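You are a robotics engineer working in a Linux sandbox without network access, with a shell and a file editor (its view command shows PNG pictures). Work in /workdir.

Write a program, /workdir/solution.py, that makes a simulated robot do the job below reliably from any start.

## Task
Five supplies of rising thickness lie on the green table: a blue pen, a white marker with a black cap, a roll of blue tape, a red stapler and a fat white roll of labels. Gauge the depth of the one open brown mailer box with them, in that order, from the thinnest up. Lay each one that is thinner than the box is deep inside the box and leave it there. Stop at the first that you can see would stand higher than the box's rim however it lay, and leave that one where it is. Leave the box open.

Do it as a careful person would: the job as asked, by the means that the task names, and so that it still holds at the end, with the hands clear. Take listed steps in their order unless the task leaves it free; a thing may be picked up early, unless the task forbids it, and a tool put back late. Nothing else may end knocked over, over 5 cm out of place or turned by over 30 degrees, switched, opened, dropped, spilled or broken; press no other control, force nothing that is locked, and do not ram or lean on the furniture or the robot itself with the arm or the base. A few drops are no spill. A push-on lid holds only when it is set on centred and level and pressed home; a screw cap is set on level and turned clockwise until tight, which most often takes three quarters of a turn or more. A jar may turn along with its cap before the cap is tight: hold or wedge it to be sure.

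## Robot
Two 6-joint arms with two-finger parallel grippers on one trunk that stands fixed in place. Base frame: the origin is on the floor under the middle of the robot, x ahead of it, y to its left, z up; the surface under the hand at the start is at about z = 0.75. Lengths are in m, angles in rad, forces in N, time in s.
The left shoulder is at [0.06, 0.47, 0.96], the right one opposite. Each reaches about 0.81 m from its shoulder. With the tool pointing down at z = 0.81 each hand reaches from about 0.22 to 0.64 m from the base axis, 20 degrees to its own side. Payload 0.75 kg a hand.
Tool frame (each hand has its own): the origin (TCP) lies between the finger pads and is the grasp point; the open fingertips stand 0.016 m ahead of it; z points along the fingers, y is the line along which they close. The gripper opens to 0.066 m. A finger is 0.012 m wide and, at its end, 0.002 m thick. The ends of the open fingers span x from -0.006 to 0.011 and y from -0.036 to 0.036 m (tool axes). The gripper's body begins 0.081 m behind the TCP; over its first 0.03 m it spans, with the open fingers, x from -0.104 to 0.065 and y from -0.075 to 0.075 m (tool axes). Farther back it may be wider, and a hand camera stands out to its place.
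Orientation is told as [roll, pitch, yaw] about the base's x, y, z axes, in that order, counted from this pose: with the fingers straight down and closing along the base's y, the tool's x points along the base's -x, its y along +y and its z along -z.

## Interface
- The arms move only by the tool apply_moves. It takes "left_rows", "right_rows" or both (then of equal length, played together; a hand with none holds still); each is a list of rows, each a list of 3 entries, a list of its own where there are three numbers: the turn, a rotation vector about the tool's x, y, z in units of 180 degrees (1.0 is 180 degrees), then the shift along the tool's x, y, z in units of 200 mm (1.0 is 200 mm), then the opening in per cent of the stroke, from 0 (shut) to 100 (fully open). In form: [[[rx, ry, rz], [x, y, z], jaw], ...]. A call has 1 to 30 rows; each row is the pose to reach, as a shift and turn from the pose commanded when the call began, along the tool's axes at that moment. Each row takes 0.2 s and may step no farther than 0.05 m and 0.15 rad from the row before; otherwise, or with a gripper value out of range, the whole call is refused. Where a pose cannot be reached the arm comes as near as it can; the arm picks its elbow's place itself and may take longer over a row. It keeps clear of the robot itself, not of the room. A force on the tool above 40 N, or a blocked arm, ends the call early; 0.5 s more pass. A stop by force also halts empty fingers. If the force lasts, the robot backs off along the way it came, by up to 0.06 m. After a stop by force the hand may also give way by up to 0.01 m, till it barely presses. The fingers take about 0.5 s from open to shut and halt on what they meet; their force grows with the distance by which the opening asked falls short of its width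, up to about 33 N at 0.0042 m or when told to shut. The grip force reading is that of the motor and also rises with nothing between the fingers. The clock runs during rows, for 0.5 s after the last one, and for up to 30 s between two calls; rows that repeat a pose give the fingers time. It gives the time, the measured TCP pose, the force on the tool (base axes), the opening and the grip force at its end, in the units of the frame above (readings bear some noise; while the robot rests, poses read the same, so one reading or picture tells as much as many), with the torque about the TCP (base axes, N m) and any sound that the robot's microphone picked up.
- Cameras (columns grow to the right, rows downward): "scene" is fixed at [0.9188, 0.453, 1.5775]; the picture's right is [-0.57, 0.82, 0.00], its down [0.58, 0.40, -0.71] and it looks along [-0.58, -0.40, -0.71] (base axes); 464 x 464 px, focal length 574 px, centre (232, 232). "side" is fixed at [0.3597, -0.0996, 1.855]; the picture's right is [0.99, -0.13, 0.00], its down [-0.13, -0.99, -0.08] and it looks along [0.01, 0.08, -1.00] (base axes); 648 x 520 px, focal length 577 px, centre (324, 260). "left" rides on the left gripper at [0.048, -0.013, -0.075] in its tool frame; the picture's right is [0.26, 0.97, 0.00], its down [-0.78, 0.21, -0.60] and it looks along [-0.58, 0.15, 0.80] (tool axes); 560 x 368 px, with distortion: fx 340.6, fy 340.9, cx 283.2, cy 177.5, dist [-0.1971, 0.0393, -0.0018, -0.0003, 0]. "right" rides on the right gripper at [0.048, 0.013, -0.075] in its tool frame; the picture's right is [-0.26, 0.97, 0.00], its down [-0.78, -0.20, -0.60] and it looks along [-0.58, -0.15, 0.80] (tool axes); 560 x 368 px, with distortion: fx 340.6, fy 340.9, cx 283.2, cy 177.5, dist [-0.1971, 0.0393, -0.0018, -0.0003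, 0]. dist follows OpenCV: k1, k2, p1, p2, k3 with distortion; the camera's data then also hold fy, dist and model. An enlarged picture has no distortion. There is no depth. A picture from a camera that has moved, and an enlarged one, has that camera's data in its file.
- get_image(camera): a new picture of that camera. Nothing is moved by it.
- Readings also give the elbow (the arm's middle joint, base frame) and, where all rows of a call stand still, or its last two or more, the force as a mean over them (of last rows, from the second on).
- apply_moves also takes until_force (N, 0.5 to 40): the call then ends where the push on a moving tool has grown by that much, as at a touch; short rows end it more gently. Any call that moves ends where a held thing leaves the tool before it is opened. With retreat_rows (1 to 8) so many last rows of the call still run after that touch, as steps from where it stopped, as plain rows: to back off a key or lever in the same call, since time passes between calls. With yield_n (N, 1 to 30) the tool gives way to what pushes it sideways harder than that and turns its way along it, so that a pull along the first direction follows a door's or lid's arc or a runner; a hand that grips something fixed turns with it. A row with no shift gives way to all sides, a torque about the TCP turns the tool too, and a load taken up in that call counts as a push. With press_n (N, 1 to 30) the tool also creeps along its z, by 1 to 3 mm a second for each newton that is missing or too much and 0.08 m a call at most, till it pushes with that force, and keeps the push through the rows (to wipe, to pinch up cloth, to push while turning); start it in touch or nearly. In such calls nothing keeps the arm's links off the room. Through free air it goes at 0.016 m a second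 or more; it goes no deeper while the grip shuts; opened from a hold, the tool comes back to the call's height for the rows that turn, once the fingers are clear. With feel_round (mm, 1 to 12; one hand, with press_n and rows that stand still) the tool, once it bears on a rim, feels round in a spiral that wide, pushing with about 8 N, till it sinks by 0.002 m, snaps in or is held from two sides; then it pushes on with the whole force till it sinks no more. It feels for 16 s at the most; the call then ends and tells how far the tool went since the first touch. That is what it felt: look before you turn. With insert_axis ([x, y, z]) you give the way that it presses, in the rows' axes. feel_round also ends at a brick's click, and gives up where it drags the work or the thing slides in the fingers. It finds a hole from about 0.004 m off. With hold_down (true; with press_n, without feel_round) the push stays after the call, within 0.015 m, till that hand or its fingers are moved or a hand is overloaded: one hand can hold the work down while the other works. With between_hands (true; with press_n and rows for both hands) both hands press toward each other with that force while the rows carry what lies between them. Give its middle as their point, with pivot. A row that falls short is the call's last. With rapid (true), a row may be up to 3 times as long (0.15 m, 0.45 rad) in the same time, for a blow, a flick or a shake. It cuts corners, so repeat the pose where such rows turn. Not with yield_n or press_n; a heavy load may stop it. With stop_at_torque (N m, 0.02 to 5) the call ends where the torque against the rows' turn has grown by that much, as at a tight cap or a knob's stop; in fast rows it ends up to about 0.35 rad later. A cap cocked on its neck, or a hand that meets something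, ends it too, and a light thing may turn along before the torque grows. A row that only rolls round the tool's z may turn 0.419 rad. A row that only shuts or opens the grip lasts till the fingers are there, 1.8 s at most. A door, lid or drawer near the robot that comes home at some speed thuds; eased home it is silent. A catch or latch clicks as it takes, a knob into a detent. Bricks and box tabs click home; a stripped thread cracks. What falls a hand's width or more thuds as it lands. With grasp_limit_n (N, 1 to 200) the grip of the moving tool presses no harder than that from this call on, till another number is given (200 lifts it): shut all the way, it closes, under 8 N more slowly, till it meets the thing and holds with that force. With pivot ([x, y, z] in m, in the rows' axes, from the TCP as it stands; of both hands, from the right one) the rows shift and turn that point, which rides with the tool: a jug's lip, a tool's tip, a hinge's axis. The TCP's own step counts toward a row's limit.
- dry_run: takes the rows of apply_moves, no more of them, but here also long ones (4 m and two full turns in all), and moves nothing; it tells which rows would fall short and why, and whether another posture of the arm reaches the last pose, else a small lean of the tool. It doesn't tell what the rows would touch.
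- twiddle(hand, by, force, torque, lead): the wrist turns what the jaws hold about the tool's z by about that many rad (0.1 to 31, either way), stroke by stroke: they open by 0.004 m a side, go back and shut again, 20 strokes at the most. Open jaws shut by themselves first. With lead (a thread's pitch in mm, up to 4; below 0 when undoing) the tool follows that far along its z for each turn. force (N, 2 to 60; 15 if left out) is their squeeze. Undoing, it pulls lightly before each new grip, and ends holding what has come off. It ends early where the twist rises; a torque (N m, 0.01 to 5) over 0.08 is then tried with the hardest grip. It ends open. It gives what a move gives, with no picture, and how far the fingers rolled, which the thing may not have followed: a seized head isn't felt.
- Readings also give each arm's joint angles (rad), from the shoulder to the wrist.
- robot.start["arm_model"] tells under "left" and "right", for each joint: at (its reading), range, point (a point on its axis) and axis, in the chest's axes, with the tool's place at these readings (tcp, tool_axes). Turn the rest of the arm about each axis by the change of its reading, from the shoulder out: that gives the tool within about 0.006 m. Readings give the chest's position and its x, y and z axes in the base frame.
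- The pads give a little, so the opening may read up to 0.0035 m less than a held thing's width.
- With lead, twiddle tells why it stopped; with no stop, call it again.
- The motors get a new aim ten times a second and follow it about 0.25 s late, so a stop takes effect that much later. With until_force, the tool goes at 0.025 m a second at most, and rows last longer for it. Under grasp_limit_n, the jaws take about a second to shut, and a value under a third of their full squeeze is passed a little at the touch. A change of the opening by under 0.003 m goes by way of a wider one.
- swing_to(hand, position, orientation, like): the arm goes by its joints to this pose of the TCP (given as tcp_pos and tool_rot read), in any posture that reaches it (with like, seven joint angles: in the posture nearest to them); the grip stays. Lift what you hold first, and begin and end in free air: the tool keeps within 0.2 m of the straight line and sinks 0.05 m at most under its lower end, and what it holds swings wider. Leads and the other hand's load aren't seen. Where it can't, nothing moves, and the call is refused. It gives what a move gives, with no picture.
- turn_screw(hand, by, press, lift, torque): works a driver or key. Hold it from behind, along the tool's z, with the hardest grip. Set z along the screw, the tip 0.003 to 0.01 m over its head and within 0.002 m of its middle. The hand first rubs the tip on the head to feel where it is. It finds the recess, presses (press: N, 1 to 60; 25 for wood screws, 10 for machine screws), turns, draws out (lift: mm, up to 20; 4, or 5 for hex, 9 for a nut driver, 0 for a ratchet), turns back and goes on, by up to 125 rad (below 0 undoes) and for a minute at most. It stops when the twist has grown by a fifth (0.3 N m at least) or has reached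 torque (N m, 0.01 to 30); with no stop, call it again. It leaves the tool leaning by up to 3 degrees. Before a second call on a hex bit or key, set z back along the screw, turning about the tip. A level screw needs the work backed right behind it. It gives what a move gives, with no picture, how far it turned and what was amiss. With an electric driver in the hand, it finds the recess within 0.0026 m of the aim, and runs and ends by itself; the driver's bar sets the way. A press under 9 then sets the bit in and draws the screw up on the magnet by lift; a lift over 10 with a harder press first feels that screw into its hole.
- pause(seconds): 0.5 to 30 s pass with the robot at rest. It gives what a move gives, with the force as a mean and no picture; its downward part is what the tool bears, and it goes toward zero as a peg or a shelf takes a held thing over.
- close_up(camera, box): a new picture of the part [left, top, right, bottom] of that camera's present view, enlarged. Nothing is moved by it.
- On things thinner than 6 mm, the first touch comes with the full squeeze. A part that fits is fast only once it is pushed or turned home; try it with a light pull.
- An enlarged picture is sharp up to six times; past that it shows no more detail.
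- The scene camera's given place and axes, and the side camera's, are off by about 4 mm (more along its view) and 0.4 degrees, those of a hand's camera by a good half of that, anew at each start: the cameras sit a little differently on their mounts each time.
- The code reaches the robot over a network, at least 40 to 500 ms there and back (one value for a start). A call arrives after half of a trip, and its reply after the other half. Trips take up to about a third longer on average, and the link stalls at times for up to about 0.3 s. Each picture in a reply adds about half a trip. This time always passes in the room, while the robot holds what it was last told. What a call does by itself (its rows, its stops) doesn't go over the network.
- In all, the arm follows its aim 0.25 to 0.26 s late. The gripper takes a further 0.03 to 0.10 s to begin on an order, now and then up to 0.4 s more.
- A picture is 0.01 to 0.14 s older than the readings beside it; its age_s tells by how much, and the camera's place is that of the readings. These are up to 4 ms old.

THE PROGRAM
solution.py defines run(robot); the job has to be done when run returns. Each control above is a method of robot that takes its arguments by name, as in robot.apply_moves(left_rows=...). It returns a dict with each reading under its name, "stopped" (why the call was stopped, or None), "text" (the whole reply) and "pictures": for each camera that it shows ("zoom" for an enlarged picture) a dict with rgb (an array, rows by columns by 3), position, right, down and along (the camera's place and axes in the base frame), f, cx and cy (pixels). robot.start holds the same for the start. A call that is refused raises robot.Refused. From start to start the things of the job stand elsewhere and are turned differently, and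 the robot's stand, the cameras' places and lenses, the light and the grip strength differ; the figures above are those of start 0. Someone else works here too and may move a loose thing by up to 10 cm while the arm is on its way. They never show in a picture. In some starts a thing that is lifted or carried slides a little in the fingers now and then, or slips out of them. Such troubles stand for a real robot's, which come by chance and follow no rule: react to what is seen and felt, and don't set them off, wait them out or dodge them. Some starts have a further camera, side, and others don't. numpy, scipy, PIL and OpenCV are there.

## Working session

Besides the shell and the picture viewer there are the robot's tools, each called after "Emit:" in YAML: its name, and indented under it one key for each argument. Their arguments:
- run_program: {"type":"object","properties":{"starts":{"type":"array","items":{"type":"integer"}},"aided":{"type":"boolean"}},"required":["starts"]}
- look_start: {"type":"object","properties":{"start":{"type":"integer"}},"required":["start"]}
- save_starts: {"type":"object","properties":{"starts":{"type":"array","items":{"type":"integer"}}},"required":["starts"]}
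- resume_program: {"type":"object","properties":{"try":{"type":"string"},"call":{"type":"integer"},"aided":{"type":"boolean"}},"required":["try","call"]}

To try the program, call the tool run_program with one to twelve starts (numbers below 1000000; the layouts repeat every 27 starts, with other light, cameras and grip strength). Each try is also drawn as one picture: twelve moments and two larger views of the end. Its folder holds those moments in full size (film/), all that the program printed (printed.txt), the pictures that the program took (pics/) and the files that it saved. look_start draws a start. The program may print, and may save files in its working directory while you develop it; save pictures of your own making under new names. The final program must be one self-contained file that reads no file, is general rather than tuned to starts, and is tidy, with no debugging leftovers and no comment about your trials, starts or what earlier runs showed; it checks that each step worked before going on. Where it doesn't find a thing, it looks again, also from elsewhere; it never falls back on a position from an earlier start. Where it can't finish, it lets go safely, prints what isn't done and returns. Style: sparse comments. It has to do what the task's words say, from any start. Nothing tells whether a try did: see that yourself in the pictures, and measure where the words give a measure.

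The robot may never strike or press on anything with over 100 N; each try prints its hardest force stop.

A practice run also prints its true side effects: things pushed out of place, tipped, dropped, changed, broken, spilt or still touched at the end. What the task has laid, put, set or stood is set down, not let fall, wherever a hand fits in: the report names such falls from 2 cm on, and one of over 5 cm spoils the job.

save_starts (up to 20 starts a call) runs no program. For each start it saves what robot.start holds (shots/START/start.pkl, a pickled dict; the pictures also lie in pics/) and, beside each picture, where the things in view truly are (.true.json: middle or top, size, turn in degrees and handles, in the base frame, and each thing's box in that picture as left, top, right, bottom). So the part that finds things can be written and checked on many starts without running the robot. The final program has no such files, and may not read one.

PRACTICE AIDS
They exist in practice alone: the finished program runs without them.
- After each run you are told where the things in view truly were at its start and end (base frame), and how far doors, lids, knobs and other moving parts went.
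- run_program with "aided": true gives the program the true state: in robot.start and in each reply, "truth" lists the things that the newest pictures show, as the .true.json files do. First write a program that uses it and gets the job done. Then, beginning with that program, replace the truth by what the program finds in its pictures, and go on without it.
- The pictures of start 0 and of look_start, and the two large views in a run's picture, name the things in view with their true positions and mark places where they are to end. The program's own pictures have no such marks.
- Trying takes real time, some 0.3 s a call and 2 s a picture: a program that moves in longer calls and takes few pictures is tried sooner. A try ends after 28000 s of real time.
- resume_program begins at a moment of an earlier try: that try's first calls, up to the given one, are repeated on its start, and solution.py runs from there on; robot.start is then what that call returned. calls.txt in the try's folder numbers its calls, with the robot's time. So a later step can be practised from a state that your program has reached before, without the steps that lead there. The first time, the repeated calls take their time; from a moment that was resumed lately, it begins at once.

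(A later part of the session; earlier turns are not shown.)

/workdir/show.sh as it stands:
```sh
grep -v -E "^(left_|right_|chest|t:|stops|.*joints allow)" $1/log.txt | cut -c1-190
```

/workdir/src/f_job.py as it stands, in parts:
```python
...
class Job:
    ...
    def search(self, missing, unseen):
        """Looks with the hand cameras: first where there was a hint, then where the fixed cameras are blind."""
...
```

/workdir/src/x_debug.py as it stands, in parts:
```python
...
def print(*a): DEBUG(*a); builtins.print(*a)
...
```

```bash
cd /workdir; ls runs/023_start52 | grep -v pkl; cat runs/023_start52/printed.txt | tail -5; for s in 52 44; do echo "== $s"; sh show.sh runs/023_start$s | grep -E "=====|lay at|swing|before release|follow|Trying|relaxed|width|in hand" | cut -c1-140 | sed -n '1,/===== tape/p'; done
```

```text
calls.txt
film
film.png
log.txt
pics
printed.txt
solution.py
The box is 79 mm deep: it takes the pen, marker, tape, stapler.
Trying again: the fingers did not get the marker.
Done.
== 52
===== pen
  follow pen [  3.2 -11.    1.2  -2.8] 0.61 0.61 | err [ 4. -4.] 1 tilt 0 z [0.75, 0.76]
   relaxed [ 2.1 -0.9 -2.6] [-7.9, -15.7, -1.1]
  width 0.0086 short -3.5
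   in hand [-5.05  0.57  0.58  0.01 -0.  ] [0.16 0.24 0.23 0.23 0.33 0.71 0.72 0.72 0.71 0.39 0.3  0.2  0.2  0.2  0.08]
  lay at [ 0.31  -0.04  -1.315  0.75 ] sink 0.0
   in hand [ 0.13 -1.24 -2.04  0.02  0.01] [ 0.03  0.   -0.01  0.18  0.26  0.28  0.39  0.54  0.32  0.31  0.33  0.18  0.    0.24  0.24]
  swing 0.02 0.54 planned slope 0.0 | err [  7. -23.] 2 tilt 10 z [0.853, 0.867]
   relaxed [ 2.2  0.5 -1.2] [-7.8, -13.9, 1.4]
  before release 0.0085 | err [ 3. -7.] 3 tilt 10 z [0.75, 0.763]
  follow pen [ 0.2  5.  -0.8 -3. ] 0.86 0.86 | err [ 4. -2.] 2 tilt 0 z [0.75, 0.76]
  follow pen [ 2.1 -4.2  3.4 -0.8] 0.3 0.36 | err [5. 1.] 4 tilt 0 z [0.75, 0.76]
   relaxed [ 1.1 -2.1  0.9] [-7.2, 15.7, 0.8]
  width 0.0082 short 0.0
   in hand [ 5.31  3.94  0.18  0.01 -0.03] [-0.01 -0.02  0.06  0.06  0.06  0.26  0.26  0.27  0.26  0.23  0.27 -0.07 -0.09 -0.09 -0.1 ]
  lay at [ 0.578 -0.002 -1.097  0.753] sink 0.039
   in hand [ 2.78 -0.64  3.26  0.19 -0.01] [0.02 0.02 0.16 0.17 0.23 0.29 0.28 0.31 0.35 0.35 0.01 0.03 0.07 0.03 0.03]
  swing 0.19 0.35 planned slope -0.61 | err [ -4. -18.] 1 tilt 35 z [0.841, 0.928]
   relaxed [-1.   0.7 -2.4] [0.9, -0.2, -1.0]
  before release 0.0081 | err [ 10. -15.] 2 tilt 35 z [0.751, 0.838]
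  follow pen [ 0.   0.1  6.3 -3. ] 0.0 0.0 | err [ 7. -7.] 8 tilt 0 z [0.753, 0.763]
===== marker
  follow marker [  1.1 -12.9   1.2   0.2] 0.35 0.62 | err [ 3. -7.] 0 tilt 0 z [0.75, 0.768]
   relaxed [ 4.1  4.1 -0.5] [-4.4, -4.6, 2.1]
  width 0.0 short -0.7
Trying again: the fingers did not get the marker.
  follow marker [ -2.4 -11.1   2.2  -2.7] 0.5 0.7 | err [-1. -5.] 1 tilt 18 z [0.748, 0.771]
   relaxed [ 2.7  4.6 -2.5] [-2.6, -4.3, 0.4]
  width 0.0167 short -2.5
   in hand [ 7.04  1.32  1.11  0.   -0.02] [-0.16 -0.15 -0.12 -0.09  0.28  0.33  0.34  0.33  0.34  0.32  0.34  0.33  0.3   0.27  0.23]
  lay at [ 0.298  0.031 -1.485  0.75 ] sink 0.0
   in hand [-1.08 -0.76 -2.21  0.01  0.01] [-0.06  0.02  0.07  0.03  0.07  0.05  0.31  0.31  0.31  0.18 -0.07 -0.11 -0.15 -0.15 -0.15]
  swing 0.01 0.31 planned slope 0.0 | err [-6. 56.] -0 tilt 4 z [0.847, 0.866]
   relaxed [3.  7.3 1.9] [-4.9, -6.7, -1.1]
  before release 0.0167 | err [-3. -7.] 1 tilt 3 z [0.749, 0.769]
  follow marker [ 0.4 12.1  1.1 -2. ] 0.57 0.91 | err [-2.  5.] 2 tilt 0 z [0.75, 0.768]
  follow marker [ 3.8 -7.9  1.2 -0. ] 0.55 0.76 | err [ 6. -2.] 1 tilt 0 z [0.75, 0.768]
   relaxed [ 0.8 -0.4 -0.2] [-3.1, 4.6, -1.7]
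  width 0.0157 short -0.2
   in hand [ 8.5   2.55  0.11  0.01 -0.  ] [ 0.06  0.06  0.05  0.1   0.29  0.3   0.3   0.38  0.38  0.38  0.37  0.38  0.38  0.09 -0.09]
  lay at [0.671 0.05  2.027 0.753] sink 0.044
   in hand [ 0.05  0.49  0.98 -0.03 -0.  ] [ 0.01 -0.03  0.08  0.09  0.1   0.11  0.2   0.2   0.2   0.07 -0.03 -0.06 -0.02 -0.01  0.02]
  swing -0.03 0.2 planned slope 0.78 | err [  6. -16.] 2 tilt 47 z [0.845, 0.955]
   relaxed [0.5 1.6 0.3] [-16.4, 8.6, 1.2]
  before release 0.0157 | err [  7. -16.] 2 tilt 47 z [0.759, 0.869]
  follow marker [-1.5 -2.8 -1.7 -1.9] 0.39 1.0 | err [-2. -3.] 0 tilt 18 z [0.751, 0.774]
===== tape
== 44
===== pen
  follow pen [ -6.1  13.8   3.5 -11.8] 0.9 1.0 | err [-4. 21.] 4 tilt 0 z [0.75, 0.76]
   relaxed [ 1.2  0.2 -1.1] [-4.5, 9.3, -1.0]
  width 0.0084 short -1.2
   in hand [11.98  2.58 -0.18  0.01 -0.02] [-0.02 -0.05 -0.03  0.03  0.27  0.38  0.39  0.37  0.37  0.38  0.4   0.4   0.38  0.05 -0.28]
  lay at [ 0.299  0.113 -1.551  0.75 ] sink 0.001
   in hand [-5.27 -0.46 -0.6   0.04 -0.01] [-0.   -0.01  0.03  0.04  0.11  0.18  0.26  0.31  0.38  0.13  0.09 -0.11 -0.11 -0.11 -0.1 ]
  swing 0.04 0.38 planned slope 0.0 | err [-4. 23.] 2 tilt 14 z [0.845, 0.863]
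   relaxed [ 0.6 -2.6  7.3] [-7.6, 17.3, 1.4]
  before release 0.0084 | err [-4. 21.] 3 tilt 14 z [0.751, 0.764]
  follow pen [ -1.8 -13.7   0.8  -1.7] 0.75 0.82 | err [-6.  8.] 4 tilt 18 z [0.749, 0.762]
  follow pen [ 14.7 -20.    4.8   5.3] 0.84 1.0 | err [ 17. -11.] 5 tilt 18 z [0.749, 0.762]
  follow pen [-3.  -0.2 -0.3  4.9] 0.85 0.93 | err [ 14. -12.] 4 tilt 18 z [0.749, 0.762]
   relaxed [ 2.9 -3.6  6.4] [-1.5, 1.5, -3.3]
  width 0.0088 short 6.5
   in hand [ 8.42  3.61 -3.58 -0.01 -0.01] [ 0.07  0.11  0.13  0.13  0.11  0.15  0.15  0.21  0.26  0.28  0.28  0.28  0.06  0.06 -0.2 ]
  lay at [0.653 0.169 0.164 0.753] sink 0.045
   in hand [ 1.01 -0.69  3.96 -0.04  0.  ] [ 0.04  0.07  0.08  0.09  0.13  0.13  0.14  0.22  0.17  0.17  0.13 -0.04 -0.04 -0.02 -0.02]
  swing -0.04 0.22 planned slope 0.78 | err [ 23. -32.] -1 tilt 67 z [0.858, 0.957]
   relaxed [-2.  -1.5 -3. ] [-11.2, 4.4, -2.1]
  before release 0.0088 | err [2. 7.] 1 tilt 69 z [0.76, 0.861]
  follow pen [-6.3 -7.2  2.5  0.2] 0.7 0.89 | err [3. 2.] 4 tilt 54 z [0.751, 0.767]
===== marker
  follow marker [  9.8 -12.   10.8  -1.3] 0.31 0.41 | err [12. -3.] 10 tilt 0 z [0.75, 0.768]
   relaxed [-0.4  0.5 -1.2] [-5.0, -9.3, -1.0]
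  width 0.0155 short -2.3
   in hand [ 3.21 -1.57  3.49 -0.    0.  ] [ 0.04  0.04  0.04  0.11  0.11  0.11  0.24  0.22  0.24  0.22  0.23 -0.    0.16 -0.   -0.01]
  lay at [ 0.628 -0.035  2.76   0.753] sink 0.039
   in hand [-2.83 -0.04  1.45 -0.39 -0.01] [ 0.05 -0.04 -0.04  0.13  0.2   0.2   0.19  0.17  0.12  0.11  0.08  0.03  0.03  0.06  0.07]
  swing -0.39 0.2 planned slope 0.8 | err [ 4. 57.] 2 tilt 37 z [0.844, 0.938]
   relaxed [-2.6 -1.3 -5.3] [20.7, 11.4, -1.4]
  before release 0.0156 | err [12. -8.] 4 tilt 38 z [0.75, 0.847]
  follow marker [ 9.1 -3.8 -2.9 -5.6] 0.38 0.47 | err [ 6. -4.] 1 tilt 18 z [0.751, 0.774]
===== tape
```

```bash
cd /workdir && cat > t_rel.py <<'EOF'
import glob,re,sys
H={'pen':.005,'marker':.009,'tape':.0125,'stapler':.016}
rows=[]
for d in sorted(sum([glob.glob(f'runs/{a}*/log.txt') for a in sys.argv[1:]],[])):
    name=None
    for l in open(d):
        if l.startswith('====='): name=l.split()[1]
        m=re.search(r'lay at \[(.*)\] sink (\S+)',l)
        if m: z=float(m[1].split()[-1]); sink=float(m[2])
        m=re.search(r'before release.*z \[(\S+), (\S+)\]',l)
        if m and z>0.751:
            a,b=float(m[1]),float(m[2]); rows.append((round(1000*((a+b)/2-0.753-H[name])),round(1000*(a-0.753)),round(sink*1000),name,d[5:-8]))
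rows.sort(reverse=True)
print('drop gap planned')
for r in rows:
    if r[0]>=17: print(*r,end=' | ')
import numpy as np
print(len(rows), 'gap mean/sd/max',np.mean([r[1] for r in rows]),np.std([r[1] for r in rows]),max(r[1] for r in rows))
EOF
python t_rel.py 01 02
```

```text
Traceback (most recent call last):
  File "/workdir/t_rel.py", line 11, in <module>
    if m and z>0.751:
             ^
NameError: name 'z' is not defined
```

```bash
cd /workdir && sh show.sh runs/023_start47 | grep -E "=====|^go|^box|lay at|swing|before release|Trying|relaxed|width|relay" | cut -c1-150 | sed -n '1,200p' | grep -n "" | awk -F: '{print}' | sed -n '1,75p'
```

```text
1:box [0.658 0.025] [100.7 112.3] 0.0796 0.51 True | err [8. 2.] 0.7 lid 112.2
2:===== pen
3:go left room [  -7.  127.   96. 1012.] ends [ -7. 124.] len 783 s e [-0.24  2.14]
4:go right room [  -6.  122.   78. 1012.] ends [-6. 97.] len 480 s e [-0.24  2.14]
5:box [0.659 0.033] [100.9 112.3] 0.0795 0.65 False | err [ 9. 10.] 0.9 lid 112.2
6:go left room [  46.   40.  111. 1012.] ends [124.  50.] len 513 s e [0.41 1.93]
7:   relaxed [ 0.4 -0.5 -1. ] [-6.0, 8.3, 2.9]
8:  width 0.011 short -1.1
9:  lay at [0.682 0.11  2.006 0.753] sink 0.044
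10:go left room [34. 35. 73. 37.] ends [51. 34.] len 888 s e [0.93 0.72]
11:box [0.659 0.024] [100.7 112.3] 0.0798 0.45 False | err [9. 1.] 0.7 lid 112.2
12:  swing 0.04 0.55 planned slope 0.69 | err [ 15. -10.] -2 tilt 40 z [0.845, 0.944]
13:go left room [22. 38. 58. 42.] ends [33. 22.] len 240 s e [1.03 0.76]
14:   relaxed [-1.2  3.8 -1.3] [11.8, -5.9, -1.8]
15:  before release 0.0109 | err [  3. -22.] -2 tilt 39 z [0.756, 0.854]
16:===== marker
17:go left room [  32.   74.   78. 1012.] ends [ 32. 124.] len 1170 s e [-0.24  2.14]
18:box [0.659 0.033] [100.9 112.3] 0.0795 0.63 False | err [ 9. 10.] 0.9 lid 112.2
19:   relay marker [-0.693  0.     0.865  0.     0.013  0.369  0.    -0.108 -0.051  0.025 -1.627  0.     0.   ] 0.91
20:go right room [  34.   36.   95. 1012.] ends [97. 34.] len 555 s e [0.39 1.98]
21:   relaxed [ 0.8  0.5 -0.6] [-5.2, -5.5, -2.9]
22:  width 0.0194 short -0.6
23:  lay at [ 0.311  0.062 -1.627  0.75 ] sink 0.0
24:go right room [36. 31. 93. 55.] ends [36. 55.] len 258 s e [0.53 1.51]
25:box [0.66  0.027] [100.6 112.3] 0.0797 0.64 False | err [10.  4.] 0.6 lid 112.2
26:  swing 0.07 0.32 planned slope 0.0 | err [-2. 25.] 2 tilt 9 z [0.847, 0.868]
27:go right room [ 55.  34. 108. 135.] ends [55. 64.] len 120 s e [0.74 1.39]
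28:   relaxed [0.4 5.4 1.1] [-5.3, -10.5, -2.0]
29:  before release 0.0189 | err [ -4. -19.] 3 tilt 10 z [0.748, 0.77]
30:go right room [  46.   24.  108. 1012.] ends [64. 97.] len 654 s e [-0.24  2.14]
31:box [0.659 0.033] [100.9 112.3] 0.0799 0.64 False | err [ 9. 10.] 0.9 lid 112.2
32:go left room [  37.   39.   79. 1012.] ends [124.  37.] len 666 s e [0.65 1.48]
33:Trying again: the marker cannot be gripped as planned.
34:go left room [  26.   70.   74. 1012.] ends [ 26. 124.] len 660 s e [-0.24  2.14]
35:box [0.66  0.027] [100.6 112.3] 0.0797 0.64 False | err [10.  4.] 0.6 lid 112.2
36:   relay marker [ 0.586  0.    -0.19   0.     0.014  0.55   0.     0.25  -0.042  0.213 -1.593  0.     0.   ] 2.29
37:go left room [  22.   46.  109. 1012.] ends [124.  22.] len 579 s e [0.59 1.57]
38:   relaxed [ 3.2 -1.   0. ] [-3.0, 5.0, -1.6]
39:  width 0.0167 short 0.0
40:  lay at [ 0.574  0.041 -0.977  0.753] sink 0.043
41:go left room [23. 43. 43. 15.] ends [28. 23.] len 978 s e [0.97 0.69]
42:box [0.659 0.024] [100.5 112.3] 0.0789 0.5 False | err [9. 1.] 0.5 lid 112.2
43:  swing -0.35 0.22 planned slope -0.8 | err [ 11. -16.] -3 tilt 98 z [0.846, 0.954]
44:go left room [16. 42. 45. 48.] ends [23. 16.] len 297 s e [1.1  0.68]
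45:   relaxed [-5.2  3.1 -6.1] [17.0, -8.4, -3.2]
46:  before release 0.0162 | err [ 13. -18.] -4 tilt 98 z [0.751, 0.858]
47:go left room [  13.   87.   64. 1012.] ends [ 13. 124.] len 1155 s e [-0.24  2.14]
48:box [0.66  0.027] [100.7 112.3] 0.0798 0.63 False | err [10.  4.] 0.7 lid 112.2
49:   relay marker [ 0.139  0.    -0.765  0.    -0.017 -0.724  0.    -0.25   0.069  0.339 -2.775  0.     0.   ] 28.02
50:   relay marker [ 0.935  0.    -0.35   0.    -0.012 -0.252  0.    -0.097 -0.025 -0.066 -1.151  0.     0.   ] 28.51
51:   relay marker [ 0.014  0.    -0.287  0.    -0.017 -0.725  0.    -0.25  -0.017  0.3   -2.656  0.     0.   ] 28.01
52:go left room [ -32.   37.   91. 1012.] ends [124. -30.] len 2250 s e [0.79 1.35]
53:Trying again: the marker is not where it was seen.
54:go left room [ -31.   58.   87. 1012.] ends [-30. 124.] len 1077 s e [-0.24  2.14]
55:box [0.648 0.034] [101.6 173.7] 0.0816 0.59 True | err [ 2. 10.] 0.6 lid 175.0
56:===== tape
57:box [0.648 0.034] [101.5 173.2] 0.0805 0.59 False | err [ 2. 10.] 0.5 lid 175.0
58:go left room [  44.   39.   97. 1012.] ends [ 88. 106.] len 759 s e [0.22 2.22]
59:   relaxed [ 1.5 -1.4 -2.4] [-4.7, 3.5, -2.9]
60:  width 0.0153 short -2.9
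61:  lay at [0.69  0.123 2.309 0.753] sink 0.023
62:go left room [45. 35. 88. 47.] ends [104.  58.] len 687 s e [0.94 0.79]
63:box [0.648 0.034] [101.6 173.5] 0.0821 0.55 False | err [ 2. 10.] 0.6 lid 175.0
64:  swing -0.03 0.31 planned slope 0.35 | err [30.  6.] 0 tilt 23 z [0.834, 0.913]
65:go left room [31. 35. 89. 64.] ends [56. 31.] len 111 s e [1.04 0.84]
66:   relaxed [-0.8  3.   0.5] [9.0, -7.1, -3.9]
67:  before release 0.0151 | err [ 10. -16.] 0 tilt 23 z [0.749, 0.828]
68:===== stapler
69:go left room [  36.   35.   96. 1012.] ends [36. 89.] len 945 s e [-0.24  2.14]
70:box [0.648 0.034] [101.6 173.8] 0.0813 0.59 False | err [ 2. 10.] 0.6 lid 175.0
71:   relay stapler [-0.951  0.     0.736  0.308  0.034  0.622  0.    -0.042 -0.123  0.187 -1.96   0.     0.   ] 26.1
72:   relay stapler [-0.233  0.    -0.186  0.441  0.034  0.294  0.    -0.075  0.068 -0.28  -0.502  0.     0.   ] 13.96
73:go right room [  42.   39.   76. 1012.] ends [46. 55.] len 903 s e [0.59 1.54]
74:   relaxed [ 0.1 -0.5 -2.5] [-2.8, -0.3, -0.1]
75:  width 0.0321 short -2.3
```

```bash
cd /workdir && sed -i 's/    name=None/    name=None; z=0/' t_rel.py && python t_rel.py 01 02;  sh show.sh runs/023_start47 | sed -n '/lay at \[ 0.574/,/===== tape/p' | grep -v -E "lower|plan (st|ta)" | cut -c1-150
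```

```text
drop gap planned
64 3 37 stapler 023_start36 | 57 14 37 tape 017_start9 | 52 7 45 pen 023_start44 | 52 6 44 marker 023_start52 | 50 12 34 tape 022_start3 | 50 6 44 pen 022_start25 | 47 3 44 pen 023_start47 | 46 12 30 tape 023_start30 | 46 0 44 marker 023_start30 | 46 0 44 marker 022_start25 | 45 14 33 tape 023_start9 | 45 4 36 stapler 022_start25 | 45 -8 36 tape 017_start3 | 44 18 36 stapler 023_start30 | 44 10 36 tape 023_start36 | 44 4 45 marker 023_start9 | 44 3 44 marker 023_start3 | 44 -1 44 pen 022_start9 | 43 4 38 pen 017_start25 | 43 2 38 marker 017_start25 | 43 -4 32 tape 022_start1 | 42 -2 43 marker 023_start47 | 41 3 44 pen 022_start3 | 41 0 38 pen 017_start9 | 41 -3 44 marker 023_start36 | 41 -3 41 marker 022_start3 | 41 -4 43 pen 023_start3 | 41 -9 36 tape 022_start25 | 40 9 35 stapler 023_start3 | 40 8 37 stapler 023_start44 | 40 6 31 tape 017_start25 | 40 0 44 pen 023_start9 | 39 -1 37 stapler 017_start9 | 39 -2 37 tape 023_start52 | 39 -4 34 tape 023_start3 | 38 -1 39 marker 017_start3 | 38 -3 44 pen 023_start36 | 37 -4 44 pen 023_start30 | 36 -1 37 stapler 023_start9 | 36 -1 34 tape 023_start44 | 36 -2 39 pen 023_start52 | 36 -3 44 marker 022_start9 | 36 -3 39 marker 023_start44 | 34 -5 38 pen 017_start3 | 33 1 25 tape 017_start19 | 33 -4 38 marker 017_start9 | 31 7 24 marker 017_start19 | 28 -4 20 marker 023_start53 | 25 9 12 pen 023_start53 | 24 -1 21 pen 017_start0 | 23 3 17 tape 017_start0 | 23 -4 23 tape 023_start47 | 21 16 7 stapler 023_start53 | 17 2 14 stapler 017_start0 | 17 -3 14 marker 022_start1 | 63 gap mean/sd/max 1.873015873015873 5.752824188396963 18
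  lay at [ 0.574  0.041 -0.977  0.753] sink 0.043
go left room [23. 43. 43. 15.] ends [28. 23.] len 978 s e [0.97 0.69]
      [102 side t=248 cpu=65]
      [103 scene t=248 cpu=65]
box [0.659 0.024] [100.5 112.3] 0.0789 0.5 False | err [9. 1.] 0.5 lid 112.2
      [104 left t=248 cpu=65]
   in hand [ 3.63 -0.3   1.33 -0.35  0.  ] [-0.02  0.04  0.14  0.15  0.15  0.22  0.22  0.21  0.12 -0.06 -0.07 -0.04 -0.04  0.08  0.06]
  swing -0.35 0.22 planned slope -0.8 | err [ 11. -16.] -3 tilt 98 z [0.846, 0.954]
go left room [16. 42. 45. 48.] ends [23. 16.] len 297 s e [1.1  0.68]
   relaxed [-5.2  3.1 -6.1] [17.0, -8.4, -3.2]
      [108 left t=261 cpu=66]
  before release 0.0162 | err [ 13. -18.] -4 tilt 98 z [0.751, 0.858]
      [111 left t=265 cpu=66]
  follow marker [-0.   0.1  7.  -3. ] 0.0 0.0 | err [41. 17.] 5 tilt 18 z [0.75, 0.773]
go left room [  13.   87.   64. 1012.] ends [ 13. 124.] len 1155 s e [-0.24  2.14]
      [116 side t=291 cpu=70]
      [117 scene t=291 cpu=70]
box [0.66  0.027] [100.7 112.3] 0.0798 0.63 False | err [10.  4.] 0.7 lid 112.2
  spot tape [0.371 0.463 0.    0.75 ] 1.76 | err [3. 5.] 0 tilt 0 z [0.75, 0.775]
  spot stapler [ 0.373 -0.223  2.386  0.75 ] 1.28 | err [5. 6.] -0 tilt 0 z [0.75, 0.782]
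  spot labels [ 0.325 -0.355  0.     0.75 ] 1.23 | err [5. 3.] 0 tilt 0 z [0.75, 0.856]
  spot marker [0.531 0.026 5.291 0.75 ] 0.51 | err [-2.  2.] -3 tilt 18 z [0.75, 0.773]
  spot pen [0.682 0.121 2.038 0.75 ] 1.17 | err [-1. -0.] -0 tilt 18 z [0.752, 0.765]
   plan marker [ 0.763  1.    -0.894  0.     0.045 -0.214  0.     0.099  0.064  0.063 -3.07  -0.762 -0.275] 8.87
   relay marker [ 0.139  0.    -0.765  0.    -0.017 -0.724  0.    -0.25   0.069  0.339 -2.775  0.     0.   ] 28.02
   plan marker [-0.816  0.869  0.843  0.    -0.045 -0.477  0.    -0.16  -0.16   0.045  1.007  0.559 -0.917] 23.09
   relay marker [ 0.935  0.    -0.35   0.    -0.012 -0.252  0.    -0.097 -0.025 -0.066 -1.151  0.     0.   ] 28.51
   plan marker [ 0.742  0.05   0.096  0.    -0.045  0.192  0.    -0.227  0.064  0.064  0.054  0.779  0.281] 36.93
   relay marker [ 0.014  0.    -0.287  0.    -0.017 -0.725  0.    -0.25  -0.017  0.3   -2.656  0.     0.   ] 28.01
go left room [ -32.   37.   91. 1012.] ends [124. -30.] len 2250 s e [0.79 1.35]
      [122 left t=328 cpu=83]
  follow marker [-1.4 -7.5  0.3  0.4] 0.0 0.0 | err [-1. -5.] -3 tilt 23 z [0.75, 0.779]
Trying again: the marker is not where it was seen.
go left room [ -31.   58.   87. 1012.] ends [-30. 124.] len 1077 s e [-0.24  2.14]
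      [126 side t=347 cpu=87]
      [127 scene t=347 cpu=87]
box [0.648 0.034] [101.6 173.7] 0.0816 0.59 True | err [ 2. 10.] 0.6 lid 175.0
  spot tape [0.371 0.463 0.    0.75 ] 1.75 | err [3. 5.] 0 tilt 0 z [0.75, 0.775]
  spot stapler [ 0.368 -0.236  5.533  0.75 ] 0.45 | err [ 0. -7.] -180 tilt 0 z [0.75, 0.782]
  spot labels [ 0.323 -0.357  0.     0.75 ] 1.14 | err [3. 1.] 0 tilt 0 z [0.75, 0.856]
  spot marker [0.538 0.031 5.32  0.75 ] 1.13 | err [9. 6.] -1 tilt 18 z [0.75, 0.773]
  spot pen [0.678 0.123 2.043 0.75 ] 1.15 | err [-0.  1.] 0 tilt 18 z [0.752, 0.765]
===== tape
```

```bash
cd /workdir && wc -l src/*.py && cat mk.sh && cat src/a_kin.py src/b_world.py
```

```text
  141 src/a_kin.py
  319 src/b_world.py
  276 src/c_plan.py
  429 src/d_see.py
  227 src/e_arm.py
  287 src/f_job.py
   54 src/x_debug.py
   31 src/x_dry.py
   52 src/x_exp3.py
   36 src/x_fric.py
   73 src/x_job.py
   20 src/x_short.py
   17 src/x_truth.py
 1962 total
cat src/a_kin.py src/b_world.py src/c_plan.py src/d_see.py src/e_arm.py src/f_job.py > all.tmp
if [ "$1" = final ]; then grep -v -E '^\s*DEBUG\(' all.tmp > solution.py; else cat all.tmp src/x_debug.py > solution.py; fi
rm all.tmp; python -c "import solution"
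import math
from contextlib import suppress
from itertools import takewhile

import cv2
import numpy as np
from scipy import ndimage
from scipy.spatial.transform import Rotation

TABLE = 0.75
UP = np.array([0.0, 0.0, 1.0])
DOWN = np.diag([-1.0, 1.0, -1.0])


def turn(axis, angle):
    angle = np.asarray(angle, float)
    i, j = (axis + 1) % 3, (axis + 2) % 3
    R = np.zeros(angle.shape + (3, 3))
    R[..., axis, axis] = 1
    R[..., i, i] = R[..., j, j] = np.cos(angle)
    R[..., j, i] = np.sin(angle)
    R[..., i, j] = -R[..., j, i]
    return R


def rotvec(R):
    return Rotation.from_matrix(R).as_rotvec()


def rotmat(v):
    return Rotation.from_rotvec(v).as_matrix()


def wrap(angle, period=2 * math.pi):
    return (angle + period / 2) % period - period / 2


def norm(v):
    return np.linalg.norm(v, axis=-1)


def apply(R, v):
    return np.einsum("...ij,...j->...i", R, v)


# ---------------------------------------------------------------- arms

SIDE = {"left": 1, "right": -1}
OTHER = {"left": "right", "right": "left"}
UPPER, FORE, HAND, CRANK = 0.3058, 0.3, 0.1998, 0.196
TIP, STROKE, PINCH = 0.016, 0.066, np.array([0.002, 0, 0.008])
FLANGE = np.array([[0.0, 0, 1], [0, 1, 0], [-1, 0, 0]])
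Q_LOW = np.array([-2.2, -1.2, 0.38, -2.2, 0.3, -2.9])
Q_HIGH = np.array([2.2, 1.205, 2.75, 2.2, 2.05, 2.9])
STRETCHED = 1.0


def shoulder(hand):
    return np.array([0.06, 0.47 * SIDE[hand], 0.96])


def links(hand, q):
    """Origin and axes of the upper arm, forearm, wrist link and tool at joint angles q."""
    a, s, e, r, w, t = np.moveaxis(np.asarray(q, float), -1, 0)
    heading = turn(2, a)
    upper = heading @ turn(1, s + CRANK - math.pi / 2)
    elbow = shoulder(hand) + UPPER * upper[..., 0]
    fore = heading @ turn(1, s + e - math.pi / 2) @ turn(0, r)
    wrist = elbow + FORE * fore[..., 0]
    link = fore @ turn(1, w)
    return (elbow, upper), (wrist, fore), (wrist, link), (wrist + HAND * link[..., 0], link @ turn(0, t) @ FLANGE)


def overhang(q):
    """How far out from the shoulder the wrist is, seen from above."""
    return UPPER * np.sin(q[..., 1] + CRANK) + FORE * np.sin(q[..., 1] + q[..., 2])


def forward(hand, q):
    return links(hand, q)[3]


def inverse(hand, p, R):
    """Elbow-up joint angles for a tool pose, and whether they are usable."""
    d = p - HAND * R[..., 2] - shoulder(hand)
    a = np.arctan2(d[..., 1], d[..., 0])
    length = norm(d)
    bend = np.arccos(np.clip((length ** 2 - UPPER ** 2 - FORE ** 2) / (2 * UPPER * FORE), -1, 1))
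    s = (np.arctan2(norm(d[..., :2]), d[..., 2]) - CRANK
         - np.arctan2(FORE * np.sin(bend), UPPER + FORE * np.cos(bend)))
    e = bend + CRANK
    M = np.swapaxes(turn(2, a) @ turn(1, s + e - math.pi / 2), -1, -2) @ R @ FLANGE.T
    q = np.stack([a, s, e, np.arctan2(M[..., 1, 0], -M[..., 2, 0]),
                  np.arccos(np.clip(M[..., 0, 0], -1, 1)),
                  np.arctan2(M[..., 0, 1], M[..., 0, 2])], -1)
    return q, np.all((q > Q_LOW) & (q < Q_HIGH), -1)


def tool_spheres(hand, gap):
    """Rows of x, y, z, radius in the tool frame; the fingers come first."""
    balls = []
    for s in (-1, 1):
        for x0, x1, z, r in ((-0.003, 0.008, 0.013, 0.003), (-0.006, 0.01, 0.001, 0.006),
                             (-0.01, 0.013, -0.015, 0.0095), (-0.014, 0.016, -0.036, 0.015),
                             (-0.006, 0.006, -0.06, 0.016)):
            balls += [(x, s * (gap / 2 + min(r, 0.015)), z, r) for x in (x0, x1)]
    for s in (-1, 1):
        for x, y in ((0.008, 0.064), (0.014, 0.04), (0.019, 0.014)):
            balls += [(k * x, s * y, -0.086, 0.016) for k in (-1, 1)]
        balls += [(-0.106, s * 0.008, -0.116, 0.021), (-0.086, s * 0.008, -0.129, 0.021)]
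    balls += [(0.055, -0.015 * SIDE[hand], -0.084, 0.013), (-0.05, 0, -0.128, 0.017), (0, 0, -0.114, 0.031)]
    return np.array(balls)


FINGERS = 20
LINK_SPHERES = (
    np.array([(0, 0, 0, 0.055), (-0.05, 0, 0, 0.05), (-0.11, 0, 0, 0.04), (-0.17, 0, 0, 0.04)]),
    np.array([(0, 0.015, 0, 0.021), (0, -0.015, 0, 0.021), (-0.005, 0, 0, 0.028), (-0.03, 0, 0, 0.028),
              (-0.058, 0, 0, 0.028), (-0.085, 0, 0, 0.028), (-0.064, -0.023, 0, 0.027),
              (-0.085, -0.023, 0, 0.027), (-0.115, 0, 0, 0.026), (-0.14, 0, 0, 0.026), (-0.165, 0, 0, 0.026),
              (-0.19, 0, 0, 0.026), (-0.215, 0, 0, 0.028), (-0.245, 0, 0, 0.04), (-0.27, 0, 0, 0.048)]),
    np.array([(0.025, 0.013, 0, 0.02), (0.025, -0.013, 0, 0.02), (0.052, 0.011, 0.002, 0.023),
              (0.052, -0.011, 0.002, 0.023), (0.048, 0, 0.02, 0.023)]))


def arm_spheres(hand, q, tool):
    frames = links(hand, q)[::-1]
    parts = (tool,) + LINK_SPHERES[::-1]
    centres = [p[:, None] + balls[:, :3] @ np.swapaxes(R, 1, 2) for (p, R), balls in zip(frames, parts)]
    return np.concatenate(centres, 1), np.concatenate([balls[:, 3] for balls in parts])


def joints_of(reading, hand):
    a, s, _, e, r, w, t = reading[hand + "_joint angles"]
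    k = -SIDE[hand]
    return np.array([k * a, s, e, k * r, w, k * t])


def pose_of(reading, hand):
    R = Rotation.from_euler("xyz", reading[hand + "_tool_rot"]).as_matrix() @ DOWN
    return np.array(reading[hand + "_tcp_pos"]), R


# ---------------------------------------------------------------- things

FLOOR, RIM = TABLE + 0.003, TABLE + 0.084
INNER = np.array([0.162, 0.1405])
HINGE = np.array([0.0, 0.151, TABLE + 0.082])
OPEN_LID, LID_MARGIN = math.radians(112), 0.014
ORDER = ("pen", "marker", "tape", "stapler", "labels")
SIZE = {"pen": (0.142, 0.011, 0.01), "marker": (0.135, 0.019, 0.018), "tape": (0.112, 0.112, 0.025),
        "stapler": (0.15, 0.038, 0.058), "labels": (0.09, 0.09, 0.106)}
BORE = {"tape": 0.038, "labels": 0.0}
HEAVY = "stapler"


def slab(P, low, high):
    gaps = [np.maximum(low[i] - P[..., i], P[..., i] - high[i]) for i in range(len(low))]
    outside = np.sqrt(sum(np.maximum(g, 0) ** 2 for g in gaps))
    return outside + np.minimum(np.maximum.reduce(gaps), 0)


def thing_distance(name, P):
    """Signed distance of points in the thing's frame, whose origin is under its middle."""
    length, width, height = SIZE[name]
    if name in BORE:
        flat = np.stack([np.hypot(P[..., 0], P[..., 1]), P[..., 2]], -1)
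        return slab(flat, (BORE[name] or -1, 0), (length / 2, height))
    return slab(P, (-length / 2, -width / 2, 0), (length / 2, width / 2, height))


def thing_spheres(name):
    length, width, height = SIZE[name]
    if name in BORE:
        r = height / 2
        return np.array([((length / 2 - r) * math.cos(a), (length / 2 - r) * math.sin(a), r, r)
                         for a in np.arange(14) * math.pi / 7])
    r = min(width, height) / 2
    return np.array([(x, 0, z, r) for z in sorted({r, height - r})
                     for x in np.linspace(r - length / 2, length / 2 - r, 7)])


def local(P, pose):
    return (P - pose[0]) @ pose[1]


def flat_pose(x, y, yaw, z=TABLE):
    return np.array([x, y, z]), turn(2, yaw)


def compose(a, b):
    return a[0] + apply(a[1], b[0]), a[1] @ b[1]


def invert(pose):
    R = np.swapaxes(pose[1], -1, -2)
    return -apply(R, pose[0]), R


def placed(balls, pose):
    return pose[0][..., None, :] + balls[:, :3] @ np.swapaxes(pose[1], -1, -2)


def lid_axes(angle):
    """Columns: along the hinge, up the lid, and out of its inner face."""
    return turn(0, math.pi - angle)


class Box:
    """The open mailer: x runs along the hinge and y toward it."""
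    STEP, CORNER, SHAPE = 0.005, np.array([0, -0.27, TABLE - 0.02]), (62, 142, 116)
    fields = {}

    def __init__(self, x, y, yaw, lid):
        self.state = np.array([x, y, yaw, lid])
        self.pose = flat_pose(x, y, yaw, 0.0)

    @staticmethod
    def body_distance(Q):
        return np.minimum.reduce([slab(Q, (0.162, -0.152, 0), (0.176, 0.151, RIM)),
                                  slab(Q, (-1, -0.146, 0), (0.176, -0.1405, RIM)),
                                  slab(Q, (-1, 0.1405, 0), (0.176, 0.151, RIM))])

    @staticmethod
    def lid_distance(Q, angle):
        L = (Q - HINGE) @ lid_axes(angle)
        return np.minimum.reduce([slab(L, (-1, 0, -0.003), (0.17, 0.302, 0.002)),
                                  slab(L, (-1, 0.302, -0.003), (0.18, 0.38, 0.002)),
                                  slab(L, (0.165, 0, 0), (0.17, 0.295, 0.068)),
                                  slab(L, (0.176, 0.302, 0), (0.18, 0.365, 0.07))])

    @classmethod
    def field(cls, degrees):
        """Distance to the box; the lid falls flat if it is nudged, so it counts as thicker than it is."""
        if degrees not in cls.fields:
            Q = np.stack(np.indices(cls.SHAPE, np.float32), -1) * cls.STEP + cls.CORNER
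            lid = cls.lid_distance(Q, math.radians(degrees)) - LID_MARGIN * (degrees < 160)
            cls.fields[degrees] = np.minimum(cls.body_distance(Q), lid).astype(np.float32)
        return cls.fields[degrees]

    def distance(self, P):
        Q = local(P, self.pose)
        Q[..., 0] = abs(Q[..., 0])
        index = np.moveaxis((Q - self.CORNER) / self.STEP, -1, 0)
        return ndimage.map_coordinates(self.field(round(math.degrees(self.state[3]))), index,
                                       order=1, mode="nearest")

    def hides(self, P, eye):
        """Whether the box stands between the points and an eye."""
        Q, way = local(P, self.pose), (eye - P) @ self.pose[1]
        steps = np.arange(0.003, 0.55, 0.0035)[:, None]
        Q = np.float32(Q[..., None, :] + np.minimum(steps / norm(way)[..., None, None], 1) * way[..., None, :])
        Q[..., 0] = abs(Q[..., 0])
        return np.minimum(self.body_distance(Q), self.lid_distance(Q, self.state[3])).min(-1) < -0.0004

    def parts(self):
        """Corners of the body and of the lid with its flaps."""
        body = np.array([(x, y, z) for x in (-0.18, 0.18) for y in (-0.155, 0.155) for z in (TABLE, RIM)])
        lid = np.array([(x, y, z) for x in (-0.185, 0.185) for y in (0, 0.385) for z in (-0.005, 0.07)])
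        return placed(body, self.pose), placed(lid @ lid_axes(self.state[3]).T + HINGE, self.pose)

    def inset(self, P):
        """How far points are inside the walls, seen from above."""
        return np.min(INNER - abs(local(P, self.pose)[..., :2]), -1)


class World:
    """What the arms must keep clear of."""
    CELL, CORNER, SHAPE = 0.005, np.array([0.1, -0.8]), (180, 320)
    CELLS = np.dstack([np.stack(np.indices(SHAPE), -1) * CELL + CORNER, np.full(SHAPE, TABLE)])
    CLUTTER_HEIGHT = 0.085

    def __init__(self):
        self.box = self.reading = None
        self.things = {}
        self.clutter = self.bare = np.full(self.SHAPE, -1.0)
        self.arms = {}

    def lookup(self, grid, P):
        index = np.moveaxis((P[..., :2] - self.CORNER) / self.CELL, -1, 0)
        return ndimage.map_coordinates(grid, index, order=1, mode="nearest")

    def fixed_distance(self, P):
        return np.minimum(self.box.distance(P), slab(P, (-0.3, -0.6, 0), (0.18, 0.6, TABLE + 0.083)) + 0.003)

    def other_arm_distance(self, hand, P):
        balls = self.arms[OTHER[hand]]
        gaps = (P * P).sum(-1)[..., None] - 2 * P @ balls[:, :3].T + (balls[:, :3] ** 2).sum(1)
        return (np.sqrt(abs(gaps)) - balls[:, 3]).min(-1)

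    def loose_distance(self, P, skip=()):
        d = np.full(P.shape[:-1], 0.2)
        for name, pose in self.things.items():
            if name not in skip:
                d = np.minimum(d, thing_distance(name, local(P, pose)))
        beside, height = self.lookup(self.clutter, P), P[..., 2] - TABLE
        mound = np.maximum.reduce([beside, 0.7 * (beside + height - 0.035), height - self.CLUTTER_HEIGHT])
        return np.minimum(d, mound)

    def set_arm(self, hand, q):
        (elbow, _), (wrist, _), _, (p, R) = links(hand, q)
        balls = [(*(p + R @ c), r) for c, r in (((0, 0, -0.03), 0.06), ((0, 0, -0.1), 0.085),
                                                ((-0.09, 0, -0.12), 0.045))]
        balls += [(*c, 0.055) for c in np.linspace(wrist, elbow, 4)]
        balls += [(*shoulder(hand), 0.1), (*(shoulder(hand) + elbow) / 2, 0.07)]
        self.arms[hand] = np.array(balls)


# ---------------------------------------------------------------- paths

LEVER = np.array([0.5, 0.5, 0.35, 0.2, 0.22, 0.12])
BRACKET = np.array([[-0.106, 0, -0.116], [-0.086, 0, -0.129]])


def self_clearance(hand, q):
    """Gap between the gripper's bracket and the forearm, and between the hand and its own base."""
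    _, (wrist, fore), _, (p, R) = links(hand, q)
    P = (p[:, None] + BRACKET @ np.swapaxes(R, 1, 2) - wrist[:, None]) @ fore
    bracket = slab(P, (-0.3, -0.045, -0.022), (0, 0.022, 0.022)).min(1) - 0.01
    body = p - 0.1 * R[..., 2]
    return np.minimum(bracket, norm((body - shoulder(hand))[:, :2]) - 0.17)


class Space:
    """Clearance of one arm, with what it carries, as a function of its joint angles."""

    def __init__(self, world, hand, gap=STROKE, load=None):
        self.world, self.hand = world, hand
        self.tool = tool_spheres(hand, gap)
        self.skip, self.up, self.dangle = (), None, 0
        self.limits = np.array([Q_LOW, Q_HIGH])
        if load:
            name, held = load
            balls = thing_spheres(name)
            self.tool = np.vstack([self.tool, np.c_[placed(balls, held), balls[:, 3]]])
            self.skip, self.up = (name,), held[1][:, 2]
            self.dangle = 0.05 if name in BORE else norm(placed(balls, held) - PINCH).max() + balls[0, 3]

    def swing_gaps(self, q):
        """Gaps to what the load would meet if it swung down in the fingers."""
        if not self.dangle:
            return np.ones((len(q), 1))
        p, R = forward(self.hand, q)
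        level = np.cross(R[..., 1], UP)[:, None] * np.array([0, 0, -0.7, 0.7])[:, None]
        C = (p + R @ PINCH)[:, None] + self.dangle * (level - np.outer([0.5, 1, 0.7, 0.7], UP))
        C[..., 2] = np.maximum(C[..., 2], FLOOR)
        return np.minimum(self.world.fixed_distance(C), self.world.loose_distance(C, self.skip) + 0.02)

    def gaps(self, q):
        """Gaps to the fixed obstacles, to the table and what lies on it, to the arm itself, and for a swing."""
        C, r = arm_spheres(self.hand, q, self.tool)
        n = len(self.tool)
        fixed = np.minimum(self.world.fixed_distance(C), self.world.other_arm_distance(self.hand, C))
        loose = np.minimum(self.world.loose_distance(C[:, :n], self.skip), C[:, :n, 2] - FLOOR)
        own = np.c_[self_clearance(self.hand, q) + 0.015, 0.2 * (q[:, 2] - Q_LOW[2]) + 0.005]
        return fixed - r, loose + 0.008 - r[:n], own, self.swing_gaps(q) + 0.012

    def clearances(self, q):
        return np.stack([gaps.min(1) for gaps in self.gaps(q)], 1)

    def strain(self, q):
        *gaps, swing = self.gaps(q)
        gaps = np.hstack(gaps + [0.02 + 0.5 * swing])
        cost = (np.maximum(0.05 - gaps, 0) ** 3).sum(1) * 600 + np.maximum(0.03 - gaps.min(1), 0) ** 2 * 600
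        R = forward(self.hand, q)[1]
        up = -R[:, 2, 2] if self.up is None else R[:, 2] @ self.up
        return cost + (1 - up) ** 2 * (0.02 if self.up is None else 0.15)


def resample(path, step=None, count=None):
    along = np.r_[0, np.cumsum(norm(np.diff(path, axis=0) * LEVER) + 1e-9)]
    at = np.linspace(0, along[-1], count or int(along[-1] / step) + 2)
    return np.stack([np.interp(at, along, path[:, j]) for j in range(6)], 1)


def connect(slack, start, goal, limits, rng, tries=900):
    """Two random trees grown toward each other; None if they do not meet."""
    def grow(tree, target, reach):
        nodes, parents = tree
        i = int(np.argmin(norm((np.array(nodes) - target) * LEVER)))
        line = resample(np.array([nodes[i], target]), 0.012)[1:]
        part = line[:reach]
        blocked = np.flatnonzero(slack(part) < 0)
        n = blocked[0] if len(blocked) else len(part)
        for k in sorted({*range(3, n, 4), n - 1} - {-1}):
            nodes.append(line[k])
            parents.append(i)
            i = len(nodes) - 1
        return n > 0, n == len(line)

    def branch(tree):
        i, out = len(tree[0]) - 1, []
        while i >= 0:
            out.append(tree[0][i])
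            i = tree[1][i]
        return out

    trees = ([start], [-1]), ([goal], [-1])
    if grow(trees[0], goal, 999)[1]:
        return np.array([start, goal])
    for k in range(tries):
        a, b = trees[k % 2], trees[1 - k % 2]
        seed = a[0][rng.integers(len(a[0]))]
        target = np.clip(seed + rng.normal(size=6) * rng.choice([0.02, 0.06, 0.15]) / LEVER, *limits)
        if grow(a, target, 16)[0] and grow(b, a[0][-1], 999)[1]:
            return np.array(branch(trees[0])[::-1] + branch(trees[1]))
    return None


def ease(space, path, slack):
    """Shorten a path and push it away from obstacles."""
    def merit(q):
        return space.strain(q).mean() + 0.02 * len(q) * ((np.diff(q, axis=0) * LEVER) ** 2).sum()

    path = resample(path, 0.012)
    for rounds in range(3):
        q = resample(path, count=int(np.clip(len(resample(path, 0.018)), 6, 60)))
        n = len(q) - 2
        smooth = np.linalg.inv(2.2 * np.eye(n) - np.eye(n, k=1) - np.eye(n, k=-1))
        value, step = merit(q), 0.02
        for _ in range(22):
            probes = q[1:-1] + np.r_[np.zeros((1, 6)), np.diag(0.001 / LEVER)][:, None]
            costs = space.strain(probes.reshape(-1, 6)).reshape(7, n)
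            slope = (costs[1:] - costs[0]).T / 0.001 / len(q) - 0.04 * len(q) * np.diff(q, 2, axis=0) * LEVER
            way = smooth @ slope
            way /= norm(way).max() + 1e-12
            while step > 3e-4:
                trial = q.copy()
                trial[1:-1] = np.clip(q[1:-1] - step * way / LEVER, *space.limits)
                new = merit(trial)
                if new < value and slack(resample(trial, 0.01)).min() > -0.002:
                    q, value, step, path = trial, new, min(step * 1.6, 0.05), trial
                    break
                step /= 2
            else:
                break
    return path, value


def route(space, start, goal, rng):
    """A joint path that keeps the widest berth it can; only near its ends may it be as tight as they are."""
    ends = np.array([start, goal])
    at_ends = space.clearances(ends) - 0.003

    def slack(q):
        away = norm((q[:, None] - ends) * LEVER)[..., None]
        return (space.clearances(q) - np.minimum((at_ends + 0.2 * away).min(1), berth)).min(1)

    for near, swing in ((0.022, 0.022), (0.012, 0.015), (0.012, -1), (0.004, -1), (-0.004, -1)):
        berth, found = np.array([near, near, near, swing]), []
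        for _ in range(3):
            path = connect(slack, start, goal, space.limits, rng)
            if path is None:
                break
            found.append(ease(space, path, slack))
            if len(path) == 2:
                break
        if found:
            return min(found, key=lambda f: f[1])[0]
    return None
```

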